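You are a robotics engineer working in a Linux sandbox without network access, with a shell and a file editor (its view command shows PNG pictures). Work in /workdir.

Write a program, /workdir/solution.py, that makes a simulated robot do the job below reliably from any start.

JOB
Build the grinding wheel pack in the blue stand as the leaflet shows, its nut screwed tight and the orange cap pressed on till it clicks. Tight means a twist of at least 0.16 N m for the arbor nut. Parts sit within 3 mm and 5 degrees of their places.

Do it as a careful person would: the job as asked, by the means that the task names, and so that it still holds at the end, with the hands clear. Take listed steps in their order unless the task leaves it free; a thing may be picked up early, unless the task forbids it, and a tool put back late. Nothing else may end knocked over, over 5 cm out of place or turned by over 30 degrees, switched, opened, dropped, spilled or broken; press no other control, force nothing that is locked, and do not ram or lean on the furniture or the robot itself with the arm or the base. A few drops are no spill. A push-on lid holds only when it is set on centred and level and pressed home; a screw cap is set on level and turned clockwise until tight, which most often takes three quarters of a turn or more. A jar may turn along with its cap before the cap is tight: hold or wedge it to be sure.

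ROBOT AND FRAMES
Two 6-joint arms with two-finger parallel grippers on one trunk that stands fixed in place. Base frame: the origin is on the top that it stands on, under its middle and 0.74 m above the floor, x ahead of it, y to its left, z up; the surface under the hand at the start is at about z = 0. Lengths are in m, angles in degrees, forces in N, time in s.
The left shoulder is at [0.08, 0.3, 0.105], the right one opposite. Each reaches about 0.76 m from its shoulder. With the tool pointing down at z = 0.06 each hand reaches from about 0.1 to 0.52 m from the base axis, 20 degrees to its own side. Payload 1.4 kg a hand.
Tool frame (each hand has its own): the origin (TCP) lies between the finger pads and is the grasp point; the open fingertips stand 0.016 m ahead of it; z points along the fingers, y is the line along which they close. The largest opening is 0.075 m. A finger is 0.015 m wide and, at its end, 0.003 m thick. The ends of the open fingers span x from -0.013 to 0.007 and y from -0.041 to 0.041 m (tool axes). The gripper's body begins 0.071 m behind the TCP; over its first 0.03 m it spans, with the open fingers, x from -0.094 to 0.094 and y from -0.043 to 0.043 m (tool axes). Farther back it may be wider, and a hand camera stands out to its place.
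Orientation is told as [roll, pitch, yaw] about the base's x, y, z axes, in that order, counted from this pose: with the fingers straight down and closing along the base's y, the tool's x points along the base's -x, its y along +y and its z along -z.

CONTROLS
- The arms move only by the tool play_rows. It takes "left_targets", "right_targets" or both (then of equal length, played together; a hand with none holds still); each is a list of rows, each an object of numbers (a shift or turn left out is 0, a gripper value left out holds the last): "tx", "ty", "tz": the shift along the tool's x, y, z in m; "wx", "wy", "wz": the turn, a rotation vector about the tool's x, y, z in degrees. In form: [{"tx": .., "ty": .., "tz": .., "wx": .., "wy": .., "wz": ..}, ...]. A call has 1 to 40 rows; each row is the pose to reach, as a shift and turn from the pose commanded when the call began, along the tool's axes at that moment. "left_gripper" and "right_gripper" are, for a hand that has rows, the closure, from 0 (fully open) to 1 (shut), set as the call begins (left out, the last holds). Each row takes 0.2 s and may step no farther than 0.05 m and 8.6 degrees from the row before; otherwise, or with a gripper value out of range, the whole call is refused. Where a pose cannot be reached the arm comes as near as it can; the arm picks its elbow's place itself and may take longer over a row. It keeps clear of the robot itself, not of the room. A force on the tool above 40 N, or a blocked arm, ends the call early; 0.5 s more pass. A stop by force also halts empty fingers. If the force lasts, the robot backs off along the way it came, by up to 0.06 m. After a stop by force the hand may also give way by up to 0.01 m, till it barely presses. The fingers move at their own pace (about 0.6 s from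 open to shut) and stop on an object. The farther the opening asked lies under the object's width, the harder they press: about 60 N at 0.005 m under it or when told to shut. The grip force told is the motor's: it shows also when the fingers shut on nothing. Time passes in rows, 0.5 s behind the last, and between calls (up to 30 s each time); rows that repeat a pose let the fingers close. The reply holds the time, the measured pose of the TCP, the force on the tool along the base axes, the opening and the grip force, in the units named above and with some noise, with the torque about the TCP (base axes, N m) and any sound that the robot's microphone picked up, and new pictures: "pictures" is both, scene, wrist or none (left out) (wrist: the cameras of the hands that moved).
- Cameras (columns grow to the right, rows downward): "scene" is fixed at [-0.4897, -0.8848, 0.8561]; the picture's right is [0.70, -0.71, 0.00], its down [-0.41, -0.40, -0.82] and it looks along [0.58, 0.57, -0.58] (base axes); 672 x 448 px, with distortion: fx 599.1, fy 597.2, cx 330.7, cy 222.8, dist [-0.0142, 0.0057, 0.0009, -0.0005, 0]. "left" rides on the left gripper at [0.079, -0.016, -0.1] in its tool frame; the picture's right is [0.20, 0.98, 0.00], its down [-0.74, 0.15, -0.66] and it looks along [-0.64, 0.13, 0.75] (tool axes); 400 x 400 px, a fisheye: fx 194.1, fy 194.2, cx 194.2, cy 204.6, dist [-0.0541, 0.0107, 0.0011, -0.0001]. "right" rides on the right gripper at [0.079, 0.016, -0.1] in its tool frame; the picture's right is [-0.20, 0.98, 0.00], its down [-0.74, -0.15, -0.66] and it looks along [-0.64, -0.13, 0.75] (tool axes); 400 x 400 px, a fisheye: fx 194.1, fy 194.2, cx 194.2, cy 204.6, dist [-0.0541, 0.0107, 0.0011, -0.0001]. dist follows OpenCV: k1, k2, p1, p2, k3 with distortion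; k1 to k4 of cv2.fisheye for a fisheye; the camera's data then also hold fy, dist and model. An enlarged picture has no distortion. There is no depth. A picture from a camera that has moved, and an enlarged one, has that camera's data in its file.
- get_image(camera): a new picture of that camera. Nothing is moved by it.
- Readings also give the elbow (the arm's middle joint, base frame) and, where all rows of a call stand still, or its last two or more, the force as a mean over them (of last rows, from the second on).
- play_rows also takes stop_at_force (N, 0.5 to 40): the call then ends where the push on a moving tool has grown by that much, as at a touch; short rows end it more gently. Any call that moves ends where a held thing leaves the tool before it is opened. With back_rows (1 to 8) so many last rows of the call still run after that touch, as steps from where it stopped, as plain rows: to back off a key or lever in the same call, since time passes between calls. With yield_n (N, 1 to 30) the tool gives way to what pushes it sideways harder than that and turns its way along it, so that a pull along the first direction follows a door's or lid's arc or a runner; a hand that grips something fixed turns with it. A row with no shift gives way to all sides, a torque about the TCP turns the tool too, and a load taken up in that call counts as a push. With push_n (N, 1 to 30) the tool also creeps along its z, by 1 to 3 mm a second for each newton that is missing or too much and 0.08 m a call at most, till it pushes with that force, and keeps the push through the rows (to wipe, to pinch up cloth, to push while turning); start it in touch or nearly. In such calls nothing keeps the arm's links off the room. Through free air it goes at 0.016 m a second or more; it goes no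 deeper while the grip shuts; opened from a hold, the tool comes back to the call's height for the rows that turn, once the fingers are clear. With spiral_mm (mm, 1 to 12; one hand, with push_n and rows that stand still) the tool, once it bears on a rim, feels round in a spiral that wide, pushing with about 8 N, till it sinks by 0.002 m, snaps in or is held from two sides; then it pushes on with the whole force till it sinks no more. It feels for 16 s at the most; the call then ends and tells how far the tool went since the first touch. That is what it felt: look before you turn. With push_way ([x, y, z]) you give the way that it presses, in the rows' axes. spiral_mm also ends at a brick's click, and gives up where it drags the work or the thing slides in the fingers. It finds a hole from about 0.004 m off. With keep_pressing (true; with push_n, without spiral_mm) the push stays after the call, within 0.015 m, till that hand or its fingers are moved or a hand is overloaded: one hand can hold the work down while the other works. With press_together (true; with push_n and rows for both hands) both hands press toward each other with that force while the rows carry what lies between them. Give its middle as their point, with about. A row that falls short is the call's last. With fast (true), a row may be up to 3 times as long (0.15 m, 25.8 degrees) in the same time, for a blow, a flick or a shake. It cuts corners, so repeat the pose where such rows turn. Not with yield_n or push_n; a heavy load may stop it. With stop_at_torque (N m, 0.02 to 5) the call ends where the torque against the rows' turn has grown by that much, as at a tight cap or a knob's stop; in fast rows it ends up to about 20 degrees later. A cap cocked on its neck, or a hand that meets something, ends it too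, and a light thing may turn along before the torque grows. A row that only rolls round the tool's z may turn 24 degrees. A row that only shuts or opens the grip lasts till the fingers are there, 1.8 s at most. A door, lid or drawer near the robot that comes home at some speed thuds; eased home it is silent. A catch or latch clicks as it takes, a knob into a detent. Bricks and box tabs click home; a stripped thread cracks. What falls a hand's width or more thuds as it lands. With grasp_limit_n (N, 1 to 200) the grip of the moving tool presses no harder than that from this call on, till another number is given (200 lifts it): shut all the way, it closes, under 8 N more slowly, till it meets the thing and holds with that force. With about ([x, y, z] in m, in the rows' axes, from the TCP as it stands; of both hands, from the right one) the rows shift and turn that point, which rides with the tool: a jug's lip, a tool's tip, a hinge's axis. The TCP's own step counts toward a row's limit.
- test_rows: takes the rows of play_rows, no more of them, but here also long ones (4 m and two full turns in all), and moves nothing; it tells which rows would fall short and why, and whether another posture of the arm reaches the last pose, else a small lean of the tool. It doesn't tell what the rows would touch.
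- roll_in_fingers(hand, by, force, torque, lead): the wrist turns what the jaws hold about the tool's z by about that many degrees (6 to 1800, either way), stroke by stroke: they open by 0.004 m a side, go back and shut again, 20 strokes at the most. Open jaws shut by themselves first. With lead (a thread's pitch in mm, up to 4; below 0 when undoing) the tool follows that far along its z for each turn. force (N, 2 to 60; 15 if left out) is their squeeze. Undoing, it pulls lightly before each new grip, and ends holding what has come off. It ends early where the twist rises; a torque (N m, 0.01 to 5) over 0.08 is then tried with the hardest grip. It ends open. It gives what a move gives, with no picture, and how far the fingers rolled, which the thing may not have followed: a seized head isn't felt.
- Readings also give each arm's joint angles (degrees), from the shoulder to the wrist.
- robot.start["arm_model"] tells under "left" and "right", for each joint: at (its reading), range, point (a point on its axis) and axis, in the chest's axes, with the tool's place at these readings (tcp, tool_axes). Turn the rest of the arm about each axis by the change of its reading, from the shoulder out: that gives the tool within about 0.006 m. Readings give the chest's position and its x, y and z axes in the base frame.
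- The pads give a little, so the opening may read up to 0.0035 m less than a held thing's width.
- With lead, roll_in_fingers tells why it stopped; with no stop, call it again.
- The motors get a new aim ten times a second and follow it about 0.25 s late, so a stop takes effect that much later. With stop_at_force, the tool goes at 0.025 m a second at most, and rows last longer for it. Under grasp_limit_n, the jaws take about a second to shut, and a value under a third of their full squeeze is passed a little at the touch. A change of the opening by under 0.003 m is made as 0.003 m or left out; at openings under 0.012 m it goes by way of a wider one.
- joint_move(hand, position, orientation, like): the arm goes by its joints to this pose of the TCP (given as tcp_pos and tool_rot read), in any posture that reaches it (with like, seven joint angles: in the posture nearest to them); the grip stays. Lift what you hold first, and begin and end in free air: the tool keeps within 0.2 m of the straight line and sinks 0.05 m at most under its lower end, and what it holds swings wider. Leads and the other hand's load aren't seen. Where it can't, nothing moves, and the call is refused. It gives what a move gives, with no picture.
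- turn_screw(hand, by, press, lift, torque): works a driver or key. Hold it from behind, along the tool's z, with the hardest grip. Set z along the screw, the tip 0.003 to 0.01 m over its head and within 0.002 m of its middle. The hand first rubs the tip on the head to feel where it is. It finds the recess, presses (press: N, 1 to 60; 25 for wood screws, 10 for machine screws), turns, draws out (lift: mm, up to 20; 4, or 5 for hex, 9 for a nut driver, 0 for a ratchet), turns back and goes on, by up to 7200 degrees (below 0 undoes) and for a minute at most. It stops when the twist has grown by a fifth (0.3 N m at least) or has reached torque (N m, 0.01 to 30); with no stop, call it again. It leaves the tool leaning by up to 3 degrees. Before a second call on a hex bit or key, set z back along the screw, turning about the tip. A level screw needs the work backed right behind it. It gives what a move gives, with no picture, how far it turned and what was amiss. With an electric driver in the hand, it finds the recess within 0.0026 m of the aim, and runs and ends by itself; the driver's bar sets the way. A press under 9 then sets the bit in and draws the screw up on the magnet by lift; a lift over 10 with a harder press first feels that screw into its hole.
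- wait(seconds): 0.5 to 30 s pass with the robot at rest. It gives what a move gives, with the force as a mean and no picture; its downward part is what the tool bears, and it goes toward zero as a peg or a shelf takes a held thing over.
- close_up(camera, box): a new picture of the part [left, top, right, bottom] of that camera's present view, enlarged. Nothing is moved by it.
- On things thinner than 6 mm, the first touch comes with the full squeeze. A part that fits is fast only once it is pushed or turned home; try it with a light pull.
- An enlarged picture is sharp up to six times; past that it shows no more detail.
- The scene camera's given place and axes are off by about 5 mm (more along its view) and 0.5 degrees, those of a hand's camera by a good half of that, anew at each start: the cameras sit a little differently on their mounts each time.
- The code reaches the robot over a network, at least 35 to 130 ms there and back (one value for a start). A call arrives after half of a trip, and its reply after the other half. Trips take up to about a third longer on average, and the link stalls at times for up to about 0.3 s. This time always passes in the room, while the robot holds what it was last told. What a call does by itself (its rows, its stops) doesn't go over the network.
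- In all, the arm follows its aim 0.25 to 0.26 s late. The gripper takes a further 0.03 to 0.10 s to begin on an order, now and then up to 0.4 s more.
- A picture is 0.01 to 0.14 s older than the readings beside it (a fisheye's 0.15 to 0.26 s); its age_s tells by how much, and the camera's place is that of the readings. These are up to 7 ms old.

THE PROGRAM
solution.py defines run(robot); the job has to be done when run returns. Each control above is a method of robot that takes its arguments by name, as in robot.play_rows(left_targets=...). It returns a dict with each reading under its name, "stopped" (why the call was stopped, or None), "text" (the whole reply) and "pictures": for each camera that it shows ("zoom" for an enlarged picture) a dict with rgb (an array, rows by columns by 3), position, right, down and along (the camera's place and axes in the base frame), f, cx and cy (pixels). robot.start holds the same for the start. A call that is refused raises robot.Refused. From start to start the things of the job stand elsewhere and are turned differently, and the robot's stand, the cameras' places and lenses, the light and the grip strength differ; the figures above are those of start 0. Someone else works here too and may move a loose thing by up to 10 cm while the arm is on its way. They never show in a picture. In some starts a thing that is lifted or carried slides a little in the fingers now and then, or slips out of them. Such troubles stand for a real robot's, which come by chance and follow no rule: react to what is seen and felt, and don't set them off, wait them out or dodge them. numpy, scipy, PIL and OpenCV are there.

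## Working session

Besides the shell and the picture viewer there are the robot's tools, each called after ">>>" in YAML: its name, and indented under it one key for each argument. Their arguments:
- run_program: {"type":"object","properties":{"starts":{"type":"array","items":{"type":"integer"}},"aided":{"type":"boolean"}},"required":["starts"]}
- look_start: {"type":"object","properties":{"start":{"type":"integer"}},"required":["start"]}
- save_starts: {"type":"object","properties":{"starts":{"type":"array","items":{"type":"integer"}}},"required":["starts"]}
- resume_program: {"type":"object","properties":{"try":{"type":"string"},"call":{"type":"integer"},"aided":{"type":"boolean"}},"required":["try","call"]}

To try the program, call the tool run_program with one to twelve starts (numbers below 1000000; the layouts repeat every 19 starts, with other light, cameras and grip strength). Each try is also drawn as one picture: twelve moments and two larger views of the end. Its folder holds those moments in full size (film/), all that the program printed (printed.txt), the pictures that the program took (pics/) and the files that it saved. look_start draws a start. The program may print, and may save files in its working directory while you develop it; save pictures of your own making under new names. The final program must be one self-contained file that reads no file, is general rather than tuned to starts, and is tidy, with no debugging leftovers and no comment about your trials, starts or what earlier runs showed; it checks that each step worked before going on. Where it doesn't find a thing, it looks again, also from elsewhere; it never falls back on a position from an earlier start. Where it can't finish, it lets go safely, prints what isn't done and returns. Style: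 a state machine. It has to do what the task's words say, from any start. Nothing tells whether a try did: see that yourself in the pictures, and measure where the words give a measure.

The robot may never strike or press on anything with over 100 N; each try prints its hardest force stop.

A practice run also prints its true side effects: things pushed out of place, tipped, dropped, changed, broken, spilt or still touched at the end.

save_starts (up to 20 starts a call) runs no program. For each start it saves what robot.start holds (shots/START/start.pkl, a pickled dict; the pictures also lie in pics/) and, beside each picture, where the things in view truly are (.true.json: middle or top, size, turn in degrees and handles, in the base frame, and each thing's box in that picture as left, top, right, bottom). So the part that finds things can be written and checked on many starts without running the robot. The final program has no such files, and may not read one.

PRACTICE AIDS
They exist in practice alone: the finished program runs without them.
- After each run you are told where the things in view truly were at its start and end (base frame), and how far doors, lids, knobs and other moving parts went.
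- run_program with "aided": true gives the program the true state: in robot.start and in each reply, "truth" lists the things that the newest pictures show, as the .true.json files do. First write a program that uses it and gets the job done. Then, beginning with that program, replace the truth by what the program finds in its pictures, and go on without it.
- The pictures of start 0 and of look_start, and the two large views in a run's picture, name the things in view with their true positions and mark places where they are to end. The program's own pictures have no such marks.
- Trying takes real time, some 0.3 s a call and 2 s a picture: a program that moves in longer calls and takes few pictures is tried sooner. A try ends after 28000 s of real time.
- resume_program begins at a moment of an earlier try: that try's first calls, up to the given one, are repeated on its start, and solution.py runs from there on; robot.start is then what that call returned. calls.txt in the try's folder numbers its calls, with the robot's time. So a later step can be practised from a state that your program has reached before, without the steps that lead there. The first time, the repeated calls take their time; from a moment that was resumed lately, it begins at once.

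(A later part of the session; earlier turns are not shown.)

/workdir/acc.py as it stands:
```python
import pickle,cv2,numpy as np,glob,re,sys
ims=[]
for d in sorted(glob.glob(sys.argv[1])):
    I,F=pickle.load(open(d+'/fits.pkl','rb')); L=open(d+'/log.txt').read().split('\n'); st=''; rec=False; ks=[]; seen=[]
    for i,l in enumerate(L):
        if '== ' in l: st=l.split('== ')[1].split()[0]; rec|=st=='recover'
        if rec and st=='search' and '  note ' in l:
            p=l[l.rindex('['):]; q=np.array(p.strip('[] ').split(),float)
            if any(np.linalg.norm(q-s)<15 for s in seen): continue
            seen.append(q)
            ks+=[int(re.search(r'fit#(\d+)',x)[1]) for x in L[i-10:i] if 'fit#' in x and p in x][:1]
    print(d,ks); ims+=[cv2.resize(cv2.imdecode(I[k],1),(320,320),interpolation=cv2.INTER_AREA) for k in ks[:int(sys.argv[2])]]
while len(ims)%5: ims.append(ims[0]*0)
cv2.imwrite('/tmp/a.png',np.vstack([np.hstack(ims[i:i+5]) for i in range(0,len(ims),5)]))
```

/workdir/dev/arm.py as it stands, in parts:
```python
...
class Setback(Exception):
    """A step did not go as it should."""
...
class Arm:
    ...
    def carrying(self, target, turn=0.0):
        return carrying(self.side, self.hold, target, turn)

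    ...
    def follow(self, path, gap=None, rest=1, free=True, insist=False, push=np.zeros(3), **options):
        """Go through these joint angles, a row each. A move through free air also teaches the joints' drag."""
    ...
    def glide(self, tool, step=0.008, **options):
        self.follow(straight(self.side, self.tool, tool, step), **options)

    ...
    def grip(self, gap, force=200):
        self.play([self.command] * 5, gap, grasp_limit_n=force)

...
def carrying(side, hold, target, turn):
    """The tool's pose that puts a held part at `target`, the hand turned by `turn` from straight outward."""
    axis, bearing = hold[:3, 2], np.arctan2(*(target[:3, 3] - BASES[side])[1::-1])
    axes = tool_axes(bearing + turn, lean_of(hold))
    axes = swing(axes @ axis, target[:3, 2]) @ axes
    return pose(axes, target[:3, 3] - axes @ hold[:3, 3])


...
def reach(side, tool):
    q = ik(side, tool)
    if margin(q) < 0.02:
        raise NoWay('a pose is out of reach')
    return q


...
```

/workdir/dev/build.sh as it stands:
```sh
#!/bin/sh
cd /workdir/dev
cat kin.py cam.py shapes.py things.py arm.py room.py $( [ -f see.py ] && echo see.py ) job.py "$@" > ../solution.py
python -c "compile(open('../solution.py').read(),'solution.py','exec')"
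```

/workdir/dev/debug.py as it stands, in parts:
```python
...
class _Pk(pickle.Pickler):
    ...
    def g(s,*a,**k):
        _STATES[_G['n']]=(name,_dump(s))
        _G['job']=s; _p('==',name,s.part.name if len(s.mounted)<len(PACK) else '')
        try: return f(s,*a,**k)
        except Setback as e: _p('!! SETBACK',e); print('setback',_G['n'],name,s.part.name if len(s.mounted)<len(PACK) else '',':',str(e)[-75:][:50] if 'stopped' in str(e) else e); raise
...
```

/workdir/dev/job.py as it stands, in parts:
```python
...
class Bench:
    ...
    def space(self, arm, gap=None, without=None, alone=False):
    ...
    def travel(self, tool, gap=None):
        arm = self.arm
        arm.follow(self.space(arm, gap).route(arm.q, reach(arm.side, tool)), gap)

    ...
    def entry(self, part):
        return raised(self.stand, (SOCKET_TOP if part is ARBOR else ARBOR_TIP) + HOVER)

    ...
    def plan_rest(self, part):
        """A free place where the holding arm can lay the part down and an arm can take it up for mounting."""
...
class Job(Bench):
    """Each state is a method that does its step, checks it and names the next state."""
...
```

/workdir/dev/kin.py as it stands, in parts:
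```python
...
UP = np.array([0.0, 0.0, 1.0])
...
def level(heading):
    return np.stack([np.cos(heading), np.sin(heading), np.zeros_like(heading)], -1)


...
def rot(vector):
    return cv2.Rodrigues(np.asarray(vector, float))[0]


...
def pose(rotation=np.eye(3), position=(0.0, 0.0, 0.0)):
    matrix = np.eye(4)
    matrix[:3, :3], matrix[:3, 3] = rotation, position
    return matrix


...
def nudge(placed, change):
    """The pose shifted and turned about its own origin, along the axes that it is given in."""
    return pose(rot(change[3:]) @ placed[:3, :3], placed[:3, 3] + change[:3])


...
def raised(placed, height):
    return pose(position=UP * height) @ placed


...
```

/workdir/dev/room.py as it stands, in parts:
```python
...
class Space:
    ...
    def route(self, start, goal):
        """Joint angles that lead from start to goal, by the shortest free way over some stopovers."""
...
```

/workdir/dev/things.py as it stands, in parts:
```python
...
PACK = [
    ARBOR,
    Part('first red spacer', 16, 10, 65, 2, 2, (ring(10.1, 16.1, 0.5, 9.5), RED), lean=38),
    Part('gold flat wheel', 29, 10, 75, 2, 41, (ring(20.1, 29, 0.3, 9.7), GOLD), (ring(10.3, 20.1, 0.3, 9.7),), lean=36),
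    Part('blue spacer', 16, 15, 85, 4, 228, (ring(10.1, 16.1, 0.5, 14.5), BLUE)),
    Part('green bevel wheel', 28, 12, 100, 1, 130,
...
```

>>> run_program:
  starts: [6,12,9,16]
  aided: true

```text
start 6: the program ran to its end; ended at 225 s after 125 calls; force stops 0; side effects: none; picture: runs/049_start6/film.png
truly, at the start (base frame, m): arbor stand middle [0.248, -0.101, 0.023], turned -90.0 degrees; grinding arbor middle [0.298, -0.463, 0.087], turned -89.0 degrees; red spacer middle [0.297, -0.521, 0.009], turned 14.0 degrees; gold flat wheel middle [0.332, 0.037, 0.013], turned -23.0 degrees; blue spacer middle [0.153, -0.285, 0.012], turned -67.0 degrees; green bevel wheel middle [0.309, 0.213, 0.014], turned -92.0 degrees; red spacer middle [0.355, -0.38, 0.009], turned -105.0 degrees; purple cup wheel middle [0.477, 0.153, 0.009], turned 69.0 degrees; yellow spacer middle [0.413, -0.451, 0.011], turned -77.0 degrees; brass washer middle [0.062, 0.143, 0.004], turned -52.0 degrees; arbor nut middle [0.185, 0.221, 0.014], turned -113.0 degrees; thread cap middle [0.261, -0.218, 0.008], turned 5.0 degrees; spacer board middle [0.255, -0.378, 0.015], turned -89.0 degrees; leaflet middle [0.519, -0.116, 0.133], turned -92.0 degrees; duster middle [0.236, 0.392, 0.023], its own corners [[0.281, 0.43, 0.001], [0.337, 0.334, 0.002], [0.233, 0.406, 0.058], [0.212, 0.495, 0.001]], 23% lying open; wheel board middle [0.264, 0.129, 0.007], turned -92.0 degrees
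truly, at the end (base frame, m): arbor stand middle [0.248, -0.101, 0.023], turned -90.0 degrees; grinding arbor middle [0.328, -0.328, 0.024], turned -1.0 degrees; red spacer middle [0.297, -0.521, 0.009], turned 14.0 degrees; gold flat wheel middle [0.332, 0.037, 0.013], turned -23.0 degrees; blue spacer middle [0.153, -0.285, 0.012], turned -66.0 degrees; green bevel wheel middle [0.309, 0.213, 0.014], turned -92.0 degrees; red spacer middle [0.356, -0.38, 0.009], turned -106.0 degrees; purple cup wheel middle [0.477, 0.153, 0.009], turned 69.0 degrees; yellow spacer middle [0.413, -0.451, 0.011], turned -77.0 degrees; brass washer middle [0.062, 0.143, 0.004], turned -52.0 degrees; arbor nut middle [0.185, 0.221, 0.014], turned -113.0 degrees; thread cap middle [0.261, -0.218, 0.008], turned 5.0 degrees; duster middle [0.236, 0.392, 0.023], its own corners [[0.281, 0.43, 0.001], [0.337, 0.334, 0.002], [0.233, 0.406, 0.058], [0.212, 0.495, 0.001]], 23% lying open; spacer board middle [0.255, -0.377, 0.015], turned -89.0 degrees; wheel board middle [0.264, 0.129, 0.007], turned -92.0 degrees; leaflet middle [0.519, -0.116, 0.133], turned -92.0 degrees
robot))
         ~~~~^^^^^^^^^^^^^^^
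  File "solution.py", line 1758, in run
    Job(robot).work(State.RISE)
    ~~~~~~~~~~~~~~~^^^^^^^^^^^^
  File "solution.py", line 1751, in work
    state = getattr(self, state.name.lower())()
  File "solution.py", line 1836, in g
    try: return f(s,*a,**k)
                ~^^^^^^^^^^
  File "solution.py", line 1560, in search
    self.scan()
    ~~~~~~~~~^^
  File "solution.py", line 1302, in scan
    places = chart.fallen_arbor_spots(self.last_seen[ARBOR]) if self.handled else chart.arbor_spots(self.boards)
             ~~~~~~~~~~~~~~~~~~~~~~~~^^^^^^^^^^^^^^^^^^^^^^^
TypeError: Chart.fallen_arbor_spots() missing 1 required positional argument: 'stand'

calls 125 cpu 35

start 12: the program ran to its end; ended at 177 s after 103 calls; force stops 0; side effects: none; picture: runs/049_start12/film.png
truly, at the start (base frame, m): arbor stand middle [0.295, 0.012, 0.023], turned -88.0 degrees; grinding arbor middle [0.363, -0.295, 0.087], turned -90.0 degrees; red spacer middle [0.479, -0.233, 0.005], turned -108.0 degrees; gold flat wheel middle [0.114, 0.152, 0.005], turned 170.0 degrees; blue spacer middle [0.244, -0.353, 0.012], turned 24.0 degrees; green bevel wheel middle [0.368, 0.338, 0.014], turned -90.0 degrees; red spacer middle [0.411, -0.405, 0.005], turned 126.0 degrees; purple cup wheel middle [0.38, 0.183, 0.017], turned 2.0 degrees; yellow spacer middle [0.223, -0.168, 0.016], turned 96.0 degrees; brass washer middle [0.495, 0.406, 0.004], turned 43.0 degrees; arbor nut middle [0.292, 0.193, 0.014], turned -32.0 degrees; thread cap middle [0.422, -0.145, 0.008], turned -118.0 degrees; wheel board middle [0.326, 0.253, 0.007], turned -90.0 degrees; spacer board middle [0.32, -0.21, 0.015], turned -90.0 degrees; duster middle [0.286, 0.542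, 0.023], its own corners [[0.331, 0.58, 0.001], [0.387, 0.484, 0.002], [0.283, 0.556, 0.058], [0.262, 0.645, 0.001]], 23% lying open; leaflet middle [0.583, 0.022, 0.133], turned -95.0 degrees
truly, at the end (base frame, m): arbor stand middle [0.295, 0.012, 0.023], turned -88.0 degrees; grinding arbor middle [0.242, -0.241, 0.021], turned -146.0 degrees; red spacer middle [0.479, -0.233, 0.005], turned -108.0 degrees; gold flat wheel middle [0.114, 0.152, 0.005], turned 170.0 degrees; blue spacer middle [0.244, -0.353, 0.012], turned 25.0 degrees; green bevel wheel middle [0.368, 0.338, 0.014], turned -90.0 degrees; red spacer middle [0.411, -0.405, 0.005], turned 126.0 degrees; purple cup wheel middle [0.38, 0.183, 0.017], turned 2.0 degrees; yellow spacer middle [0.222, -0.168, 0.016], turned 96.0 degrees; brass washer middle [0.495, 0.406, 0.004], turned 43.0 degrees; arbor nut middle [0.292, 0.193, 0.014], turned -32.0 degrees; thread cap middle [0.422, -0.145, 0.008], turned -118.0 degrees; spacer board middle [0.319, -0.21, 0.015], turned -90.0 degrees; duster middle [0.286, 0.542, 0.023], its own corners [[0.331, 0.58, 0.001], [0.387, 0.484, 0.002], [0.283, 0.556, 0.058], [0.262, 0.645, 0.001]], 23% lying open; wheel board middle [0.326, 0.253, 0.007], turned -90.0 degrees; leaflet middle [0.583, 0.022, 0.133], turned -95.0 degrees
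robot))
         ~~~~^^^^^^^^^^^^^^^
  File "solution.py", line 1758, in run
    Job(robot).work(State.RISE)
    ~~~~~~~~~~~~~~~^^^^^^^^^^^^
  File "solution.py", line 1751, in work
    state = getattr(self, state.name.lower())()
  File "solution.py", line 1836, in g
    try: return f(s,*a,**k)
                ~^^^^^^^^^^
  File "solution.py", line 1560, in search
    self.scan()
    ~~~~~~~~~^^
  File "solution.py", line 1302, in scan
    places = chart.fallen_arbor_spots(self.last_seen[ARBOR]) if self.handled else chart.arbor_spots(self.boards)
             ~~~~~~~~~~~~~~~~~~~~~~~~^^^^^^^^^^^^^^^^^^^^^^^
TypeError: Chart.fallen_arbor_spots() missing 1 required positional argument: 'stand'

calls 103 cpu 31

start 9: the program ran to its end; ended at 215 s after 124 calls; force stops 0; side effects: none; picture: runs/049_start9/film.png
truly, at the start (base frame, m): arbor stand middle [0.282, -0.077, 0.023], turned -93.0 degrees; grinding arbor middle [0.366, -0.384, 0.087], turned -85.0 degrees; red spacer middle [0.237, -0.308, 0.013], turned 51.0 degrees; gold flat wheel middle [0.377, 0.117, 0.013], turned -180.0 degrees; blue spacer middle [0.337, -0.251, 0.016], turned -146.0 degrees; green bevel wheel middle [0.379, 0.245, 0.014], turned -95.0 degrees; red spacer middle [0.236, -0.381, 0.013], turned 136.0 degrees; purple cup wheel middle [0.283, 0.303, 0.015], turned 177.0 degrees; yellow spacer middle [0.154, -0.5, 0.011], turned -125.0 degrees; brass washer middle [0.396, -0.034, 0.004], turned -89.0 degrees; arbor nut middle [0.263, 0.031, 0.012], turned -92.0 degrees; thread cap middle [0.403, -0.202, 0.013], turned 46.0 degrees; spacer board middle [0.316, -0.303, 0.015], turned -85.0 degrees; wheel board middle [0.33, 0.164, 0.007], turned -95.0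 degrees; duster middle [0.286, 0.442, 0.023], its own corners [[0.331, 0.48, 0.001], [0.387, 0.384, 0.002], [0.283, 0.456, 0.058], [0.262, 0.545, 0.001]], 23% lying open; leaflet middle [0.572, -0.095, 0.133], turned -91.0 degrees
truly, at the end (base frame, m): arbor stand middle [0.282, -0.077, 0.023], turned -93.0 degrees; grinding arbor middle [0.421, -0.345, 0.021], turned -116.0 degrees; red spacer middle [0.237, -0.308, 0.013], turned 51.0 degrees; gold flat wheel middle [0.377, 0.117, 0.013], turned -180.0 degrees; blue spacer middle [0.337, -0.251, 0.016], turned -146.0 degrees; green bevel wheel middle [0.379, 0.245, 0.014], turned -95.0 degrees; red spacer middle [0.236, -0.381, 0.013], turned 136.0 degrees; purple cup wheel middle [0.283, 0.303, 0.015], turned 177.0 degrees; yellow spacer middle [0.154, -0.5, 0.011], turned -125.0 degrees; brass washer middle [0.396, -0.034, 0.004], turned -89.0 degrees; arbor nut middle [0.263, 0.031, 0.012], turned -92.0 degrees; thread cap middle [0.403, -0.202, 0.013], turned 46.0 degrees; spacer board middle [0.316, -0.303, 0.015], turned -85.0 degrees; duster middle [0.286, 0.442, 0.023], its own corners [[0.331, 0.48, 0.001], [0.387, 0.384, 0.002], [0.283, 0.456, 0.058], [0.262, 0.545, 0.001]], 23% lying open; wheel board middle [0.33, 0.164, 0.007], turned -95.0 degrees; leaflet middle [0.572, -0.095, 0.133], turned -91.0 degrees
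robot))
         ~~~~^^^^^^^^^^^^^^^
  File "solution.py", line 1758, in run
    Job(robot).work(State.RISE)
    ~~~~~~~~~~~~~~~^^^^^^^^^^^^
  File "solution.py", line 1751, in work
    state = getattr(self, state.name.lower())()
  File "solution.py", line 1836, in g
    try: return f(s,*a,**k)
                ~^^^^^^^^^^
  File "solution.py", line 1560, in search
    self.scan()
    ~~~~~~~~~^^
  File "solution.py", line 1302, in scan
    places = chart.fallen_arbor_spots(self.last_seen[ARBOR]) if self.handled else chart.arbor_spots(self.boards)
             ~~~~~~~~~~~~~~~~~~~~~~~~^^^^^^^^^^^^^^^^^^^^^^^
TypeError: Chart.fallen_arbor_spots() missing 1 required positional argument: 'stand'

calls 124 cpu 40

start 16: the program ran to its end; ended at 212 s after 122 calls; force stops 0; side effects: none; picture: runs/049_start16/film.png
truly, at the start (base frame, m): arbor stand middle [0.287, -0.168, 0.023], turned -86.0 degrees; grinding arbor middle [0.363, -0.495, 0.087], turned -90.0 degrees; red spacer middle [0.22, -0.435, 0.009], turned 99.0 degrees; gold flat wheel middle [0.235, 0.162, 0.013], turned 116.0 degrees; blue spacer middle [0.282, -0.381, 0.016], turned -164.0 degrees; green bevel wheel middle [0.362, 0.155, 0.014], turned -90.0 degrees; red spacer middle [0.412, -0.227, 0.005], turned -50.0 degrees; purple cup wheel middle [0.135, 0.014, 0.009], turned 132.0 degrees; yellow spacer middle [0.359, -0.552, 0.015], turned -96.0 degrees; brass washer middle [0.421, -0.047, 0.009], turned -91.0 degrees; arbor nut middle [0.506, 0.169, 0.006], turned 139.0 degrees; thread cap middle [0.191, -0.286, 0.008], turned -36.0 degrees; duster middle [0.286, 0.342, 0.023], its own corners [[0.331, 0.38, 0.001], [0.387, 0.284, 0.002], [0.283, 0.356,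 0.058], [0.262, 0.445, 0.001]], 23% lying open; spacer board middle [0.32, -0.41, 0.015], turned -90.0 degrees; leaflet middle [0.575, -0.164, 0.133], turned -91.0 degrees; wheel board middle [0.32, 0.07, 0.007], turned -90.0 degrees
truly, at the end (base frame, m): arbor stand middle [0.287, -0.168, 0.023], turned -86.0 degrees; grinding arbor middle [0.31, -0.401, 0.024], turned 86.0 degrees; red spacer middle [0.22, -0.435, 0.009], turned 100.0 degrees; gold flat wheel middle [0.235, 0.162, 0.013], turned 116.0 degrees; blue spacer middle [0.303, -0.324, 0.016], turned -149.0 degrees; green bevel wheel middle [0.362, 0.155, 0.014], turned -90.0 degrees; red spacer middle [0.412, -0.227, 0.005], turned -50.0 degrees; purple cup wheel middle [0.135, 0.014, 0.009], turned 132.0 degrees; yellow spacer middle [0.359, -0.552, 0.015], turned -96.0 degrees; brass washer middle [0.421, -0.047, 0.009], turned -91.0 degrees; arbor nut middle [0.506, 0.169, 0.006], turned 139.0 degrees; thread cap middle [0.191, -0.286, 0.008], turned -36.0 degrees; spacer board middle [0.32, -0.41, 0.015], turned -90.0 degrees; duster middle [0.286, 0.342, 0.023], its own corners [[0.331, 0.38, 0.001], [0.387, 0.284, 0.002], [0.283, 0.356, 0.058], [0.262, 0.445, 0.001]], 23% lying open; wheel board middle [0.32, 0.07, 0.007], turned -90.0 degrees; leaflet middle [0.575, -0.164, 0.133], turned -91.0 degrees
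robot))
         ~~~~^^^^^^^^^^^^^^^
  File "solution.py", line 1758, in run
    Job(robot).work(State.RISE)
    ~~~~~~~~~~~~~~~^^^^^^^^^^^^
  File "solution.py", line 1751, in work
    state = getattr(self, state.name.lower())()
  File "solution.py", line 1836, in g
    try: return f(s,*a,**k)
                ~^^^^^^^^^^
  File "solution.py", line 1560, in search
    self.scan()
    ~~~~~~~~~^^
  File "solution.py", line 1302, in scan
    places = chart.fallen_arbor_spots(self.last_seen[ARBOR]) if self.handled else chart.arbor_spots(self.boards)
             ~~~~~~~~~~~~~~~~~~~~~~~~^^^^^^^^^^^^^^^^^^^^^^^
TypeError: Chart.fallen_arbor_spots() missing 1 required positional argument: 'stand'

calls 122 cpu 31
```

```bash
cd /workdir; python acc.py 'runs/049*' 3
```

```text
runs/049_start12 []
runs/049_start16 []
runs/049_start6 []
runs/049_start9 []
Traceback (most recent call last):
  File "/workdir/acc.py", line 14, in <module>
    cv2.imwrite('/tmp/a.png',np.vstack([np.hstack(ims[i:i+5]) for i in range(0,len(ims),5)]))
                             ~~~~~~~~~^^^^^^^^^^^^^^^^^^^^^^^^^^^^^^^^^^^^^^^^^^^^^^^^^^^^^^
    return _nx.concatenate(arrs, 0, dtype=dtype, casting=casting)
           ~~~~~~~~~~~~~~~^^^^^^^^^^^^^^^^^^^^^^^^^^^^^^^^^^^^^^^
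ValueError: need at least one array to concatenate
```

```bash
cd /workdir/dev; sed -i 's/chart.fallen_arbor_spots(self.last_seen\[ARBOR\])/chart.fallen_arbor_spots(self.last_seen[ARBOR], self.stand)/' job.py
cat > x10.py <<'EOF'

PATIENCE=9
_al=Job.align
def _align(s):
    arm=s.arm; seed=int(s.robot.start['pictures']['left']['rgb'].sum()); g=np.random.default_rng(seed); n=PACK.index(s.part)
    if _G.get(('dropped',n)) or n not in (0,3,(4,6)[seed%2],7,10): return _al(s)
    _G['dropped',n]=1
    if n==0:
        path=s.space(arm).route(arm.q,reach(arm.side,arm.carrying(raised(s.entry(s.part),.006))))
        k=int(g.integers(1,4))
        arm.follow(path[:k]); arm.glide(nudge(arm.tool,np.r_[0,0,0,.3*level(g.uniform(0,7))]))
        arm.grip(.075); arm.glide(raised(arm.tool,.09))
    else:
        sl=-1.9 if n in(4,6) else -1.4; old=Bench.settings
        Bench.settings=lambda s,p:[pose(rot([0,sl,0]),UP*(p.radius+f)) for f in (0,.015,.03,.05,.07)]
        try: spot,turn=s.plan_rest(s.part)
        finally: Bench.settings=old
        s.travel(arm.carrying(raised(spot,.02),turn)); arm.glide(arm.carrying(raised(spot,.008),turn)); arm.grip(.075); arm.glide(raised(arm.tool,.03))
    raise Setback('test drop')
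Job.align=_align
EOF
./build.sh debug.py x10.py
```

```text
(no output)
```

>>> run_program:
  starts: [6,12,9,16]
  aided: true

```text
start 6: the program ran to its end; ended at 1426 s after 779 calls; force stops 0; side effects: none; picture: runs/050_start6/film.png
truly, at the start (base frame, m): arbor stand middle [0.248, -0.101, 0.023], turned -90.0 degrees; grinding arbor middle [0.298, -0.463, 0.087], turned -89.0 degrees; red spacer middle [0.297, -0.521, 0.009], turned 14.0 degrees; gold flat wheel middle [0.332, 0.037, 0.013], turned -23.0 degrees; blue spacer middle [0.153, -0.285, 0.012], turned -67.0 degrees; green bevel wheel middle [0.309, 0.213, 0.014], turned -92.0 degrees; red spacer middle [0.355, -0.38, 0.009], turned -105.0 degrees; purple cup wheel middle [0.477, 0.153, 0.009], turned 69.0 degrees; yellow spacer middle [0.413, -0.451, 0.011], turned -77.0 degrees; brass washer middle [0.062, 0.143, 0.004], turned -52.0 degrees; arbor nut middle [0.185, 0.221, 0.014], turned -113.0 degrees; thread cap middle [0.261, -0.218, 0.008], turned 5.0 degrees; spacer board middle [0.255, -0.378, 0.015], turned -89.0 degrees; leaflet middle [0.519, -0.116, 0.133], turned -92.0 degrees; duster middle [0.236, 0.392, 0.023], its own corners [[0.281, 0.43, 0.001], [0.337, 0.334, 0.002], [0.233, 0.406, 0.058], [0.212, 0.495, 0.001]], 23% lying open; wheel board middle [0.264, 0.129, 0.007], turned -92.0 degrees
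truly, at the end (base frame, m): arbor stand middle [0.248, -0.101, 0.023], turned -90.0 degrees; grinding arbor middle [0.247, -0.101, 0.103], turned 110.0 degrees; gold flat wheel middle [0.248, -0.102, 0.08], turned 100.0 degrees; green bevel wheel middle [0.248, -0.102, 0.106], turned 7.0 degrees; purple cup wheel middle [0.248, -0.102, 0.131], turned -143.0 degrees; yellow spacer middle [0.248, -0.101, 0.139], turned 137.0 degrees; brass washer middle [0.248, -0.101, 0.154], turned 17.0 degrees; arbor nut middle [0.247, -0.101, 0.165], turned 75.0 degrees; thread cap middle [0.247, -0.101, 0.181], turned 39.0 degrees; duster middle [0.236, 0.392, 0.023], its own corners [[0.281, 0.43, 0.001], [0.337, 0.334, 0.002], [0.233, 0.406, 0.058], [0.212, 0.495, 0.001]], 23% lying open; spacer board middle [0.252, -0.378, 0.015], turned -89.0 degrees; wheel board middle [0.264, 0.129, 0.007], turned -92.0 degrees
The wheel pack is built.
calls 779 cpu 169

start 12: the program ran to its end; ended at 817 s after 455 calls; force stops 0; side effects: none; picture: runs/050_start12/film.png
truly, at the start (base frame, m): arbor stand middle [0.295, 0.012, 0.023], turned -88.0 degrees; grinding arbor middle [0.363, -0.295, 0.087], turned -90.0 degrees; red spacer middle [0.479, -0.233, 0.005], turned -108.0 degrees; gold flat wheel middle [0.114, 0.152, 0.005], turned 170.0 degrees; blue spacer middle [0.244, -0.353, 0.012], turned 24.0 degrees; green bevel wheel middle [0.368, 0.338, 0.014], turned -90.0 degrees; red spacer middle [0.411, -0.405, 0.005], turned 126.0 degrees; purple cup wheel middle [0.38, 0.183, 0.017], turned 2.0 degrees; yellow spacer middle [0.223, -0.168, 0.016], turned 96.0 degrees; brass washer middle [0.495, 0.406, 0.004], turned 43.0 degrees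; arbor nut middle [0.292, 0.193, 0.014], turned -32.0 degrees; thread cap middle [0.422, -0.145, 0.008], turned -118.0 degrees; wheel board middle [0.326, 0.253, 0.007], turned -90.0 degrees; spacer board middle [0.32, -0.21, 0.015], turned -90.0 degrees; duster middle [0.286, 0.542, 0.023], its own corners [[0.331, 0.58, 0.001], [0.387, 0.484, 0.002], [0.283, 0.556, 0.058], [0.262, 0.645, 0.001]], 23% lying open; leaflet middle [0.583, 0.022, 0.133], turned -95.0 degrees
truly, at the end (base frame, m): arbor stand middle [0.295, 0.012, 0.023], turned -88.0 degrees; grinding arbor middle [0.236, -0.262, 0.021], turned -102.0 degrees; red spacer middle [0.479, -0.233, 0.005], turned -108.0 degrees; gold flat wheel middle [0.114, 0.152, 0.005], turned 170.0 degrees; blue spacer middle [0.244, -0.353, 0.012], turned 24.0 degrees; green bevel wheel middle [0.368, 0.338, 0.014], turned -90.0 degrees; red spacer middle [0.411, -0.405, 0.005], turned 126.0 degrees; purple cup wheel middle [0.38, 0.183, 0.017], turned 2.0 degrees; brass washer middle [0.495, 0.406, 0.004], turned 43.0 degrees; arbor nut middle [0.292, 0.193, 0.014], turned -32.0 degrees; thread cap middle [0.422, -0.145, 0.008], turned -118.0 degrees; duster middle [0.286, 0.542, 0.023], its own corners [[0.331, 0.58, 0.001], [0.387, 0.484, 0.002], [0.283, 0.556, 0.058], [0.262, 0.645, 0.001]], 23% lying open; wheel board middle [0.326, 0.253, 0.007], turned -90.0 degrees; spacer board middle [0.32, -0.21, 0.015], turned -90.0 degrees
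setback 149 pick arbor : no hand can get at the arbor
setback 174 pick arbor : no hand can get at the arbor
setback 195 pick arbor : no hand can get at the arbor
Not done (the arbor was not found): arbor, first red spacer, gold flat wheel, blue spacer, green bevel wheel, second red spacer, purple cup wheel, yellow spacer, brass washer, arbor nut, orange cap
calls 455 cpu 160

start 9: the program ran to its end; ended at 1476 s after 815 calls; force stops 0; side effects: none; picture: runs/050_start9/film.png
truly, at the start (base frame, m): arbor stand middle [0.282, -0.077, 0.023], turned -93.0 degrees; grinding arbor middle [0.366, -0.384, 0.087], turned -85.0 degrees; red spacer middle [0.237, -0.308, 0.013], turned 51.0 degrees; gold flat wheel middle [0.377, 0.117, 0.013], turned -180.0 degrees; blue spacer middle [0.337, -0.251, 0.016], turned -146.0 degrees; green bevel wheel middle [0.379, 0.245, 0.014], turned -95.0 degrees; red spacer middle [0.236, -0.381, 0.013], turned 136.0 degrees; purple cup wheel middle [0.283, 0.303, 0.015], turned 177.0 degrees; yellow spacer middle [0.154, -0.5, 0.011], turned -125.0 degrees; brass washer middle [0.396, -0.034, 0.004], turned -89.0 degrees; arbor nut middle [0.263, 0.031, 0.012], turned -92.0 degrees; thread cap middle [0.403, -0.202, 0.013], turned 46.0 degrees; spacer board middle [0.316, -0.303, 0.015], turned -85.0 degrees; wheel board middle [0.33, 0.164, 0.007], turned -95.0 degrees; duster middle [0.286, 0.442, 0.023], its own corners [[0.331, 0.48, 0.001], [0.387, 0.384, 0.002], [0.283, 0.456, 0.058], [0.262, 0.545, 0.001]], 23% lying open; leaflet middle [0.572, -0.095, 0.133], turned -91.0 degrees
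truly, at the end (base frame, m): arbor stand middle [0.282, -0.077, 0.023], turned -93.0 degrees; grinding arbor middle [0.282, -0.077, 0.103], turned 78.0 degrees; gold flat wheel middle [0.282, -0.077, 0.08], turned -21.0 degrees; green bevel wheel middle [0.282, -0.077, 0.106], turned 34.0 degrees; purple cup wheel middle [0.282, -0.077, 0.131], turned -144.0 degrees; yellow spacer middle [0.282, -0.077, 0.139], turned 172.0 degrees; brass washer middle [0.282, -0.077, 0.154], turned 84.0 degrees; arbor nut middle [0.282, -0.077, 0.165], turned 103.0 degrees; thread cap middle [0.282, -0.077, 0.181], turned 69.0 degrees; duster middle [0.286, 0.442, 0.023], its own corners [[0.331, 0.48, 0.001], [0.387, 0.384, 0.002], [0.283, 0.456, 0.058], [0.262, 0.545, 0.001]], 23% lying open; spacer board middle [0.316, -0.303, 0.015], turned -85.0 degrees; wheel board middle [0.328, 0.161, 0.007], turned -95.0 degrees
setback 429 slide gold flat wheel : the gold flat wheel caught on its way down
The wheel pack is built.
calls 815 cpu 184

start 16: the program ran to its end; ended at 504 s after 316 calls; force stops 0; side effects: none; picture: runs/050_start16/film.png
truly, at the start (base frame, m): arbor stand middle [0.287, -0.168, 0.023], turned -86.0 degrees; grinding arbor middle [0.363, -0.495, 0.087], turned -90.0 degrees; red spacer middle [0.22, -0.435, 0.009], turned 99.0 degrees; gold flat wheel middle [0.235, 0.162, 0.013], turned 116.0 degrees; blue spacer middle [0.282, -0.381, 0.016], turned -164.0 degrees; green bevel wheel middle [0.362, 0.155, 0.014], turned -90.0 degrees; red spacer middle [0.412, -0.227, 0.005], turned -50.0 degrees; purple cup wheel middle [0.135, 0.014, 0.009], turned 132.0 degrees; yellow spacer middle [0.359, -0.552, 0.015],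 turned -96.0 degrees; brass washer middle [0.421, -0.047, 0.009], turned -91.0 degrees; arbor nut middle [0.506, 0.169, 0.006], turned 139.0 degrees; thread cap middle [0.191, -0.286, 0.008], turned -36.0 degrees; duster middle [0.286, 0.342, 0.023], its own corners [[0.331, 0.38, 0.001], [0.387, 0.284, 0.002], [0.283, 0.356, 0.058], [0.262, 0.445, 0.001]], 23% lying open; spacer board middle [0.32, -0.41, 0.015], turned -90.0 degrees; leaflet middle [0.575, -0.164, 0.133], turned -91.0 degrees; wheel board middle [0.32, 0.07, 0.007], turned -90.0 degrees
truly, at the end (base frame, m): arbor stand middle [0.287, -0.168, 0.023], turned -86.0 degrees; grinding arbor middle [0.31, -0.362, 0.024], turned -69.0 degrees; red spacer middle [0.22, -0.435, 0.009], turned 100.0 degrees; gold flat wheel middle [0.235, 0.162, 0.013], turned 116.0 degrees; blue spacer middle [0.303, -0.324, 0.016], turned -145.0 degrees; green bevel wheel middle [0.362, 0.155, 0.014], turned -90.0 degrees; red spacer middle [0.412, -0.227, 0.005], turned -50.0 degrees; purple cup wheel middle [0.135, 0.014, 0.009], turned 132.0 degrees; yellow spacer middle [0.359, -0.552, 0.015], turned -96.0 degrees; brass washer middle [0.421, -0.047, 0.009], turned -91.0 degrees; arbor nut middle [0.506, 0.169, 0.006], turned 139.0 degrees; thread cap middle [0.191, -0.286, 0.008], turned -36.0 degrees; duster middle [0.286, 0.342, 0.023], its own corners [[0.331, 0.38, 0.001], [0.387, 0.284, 0.002], [0.283, 0.356, 0.058], [0.262, 0.445, 0.001]], 23% lying open; spacer board middle [0.32, -0.41, 0.015], turned -90.0 degrees; wheel board middle [0.32, 0.07, 0.007], turned -90.0 degrees
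setback 129 pick arbor : no hand can get at the arbor
setback 179 pick arbor : the arbor is not where it was expected
setback 201 pick arbor : no hand can get at the arbor
setback 222 pick arbor : no hand can get at the arbor
setback 243 pick arbor : no hand can get at the arbor
setback 280 pick arbor : no hand can get at the arbor
Not done (no hand can get at the arbor): arbor, first red spacer, gold flat wheel, blue spacer, green bevel wheel, second red spacer, purple cup wheel, yellow spacer, brass washer, arbor nut, orange cap
calls 316 cpu 126
```

```bash
cd /workdir; python acc.py 'runs/050*' 6
```

```text
runs/050_start12 [171, 221]
runs/050_start16 [114, 195, 232, 275]
runs/050_start6 [355, 388]
runs/050_start9 [357]
```

```bash
cd /workdir/dev; ls; cat build.sh; wc -l kin.py cam.py shapes.py things.py arm.py room.py see.py job.py debug.py; ls ../runs | tail -15
```

```text
arm.py
bak44
build.sh
cal.pkl
cam.py
debug.py
edit.py
exp1.py
exp2.py
exp3.py
exp4.py
exp5.py
exphead.py
job.py
job_v1.py
kin.py
kin0.py
kinx.py
layouts.pkl
mkres.py
peek.py
res.py
room.py
see.py
self.pkl
shapes.py
shapes_old.py
shim.py
solution_040.py
solution_041.py
t1.py
t10.py
t11.py
t12.py
t13.py
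t14.py
t15.py
t16.py
t17.py
t18.py
t19.py
t2.py
t20.py
t21.py
t22.py
t23.py
t24.py
t25.py
t26.py
t27.py
t28.py
t29.py
t3.py
t30.py
t31.py
t32.py
t33.py
t4.py
t40.py
t41.py
t42.py
t43.py
t44.py
t45.py
t46.py
t47.py
t48.py
t49.py
t5.py
t50.py
t51.py
t52.py
t53.py
t54.py
t55.py
t56.py
t6.py
t7.py
t8.py
t9.py
things.py
util.py
x1.py
x10.py
x2.py
x3.py
x4.py
x5.py
x6.py
x7.py
x8.py
x9.py
#!/bin/sh
cd /workdir/dev
cat kin.py cam.py shapes.py things.py arm.py room.py $( [ -f see.py ] && echo see.py ) job.py "$@" > ../solution.py
python -c "compile(open('../solution.py').read(),'solution.py','exec')"
  159 kin.py
   55 cam.py
  186 shapes.py
   87 things.py
  285 arm.py
  166 room.py
  184 see.py
  636 job.py
  109 debug.py
 1867 total
047_start4
047_start6
048_start12
048_start14
048_start16
048_start6
048_start9
049_start12
049_start16
049_start6
049_start9
050_start12
050_start16
050_start6
050_start9
```

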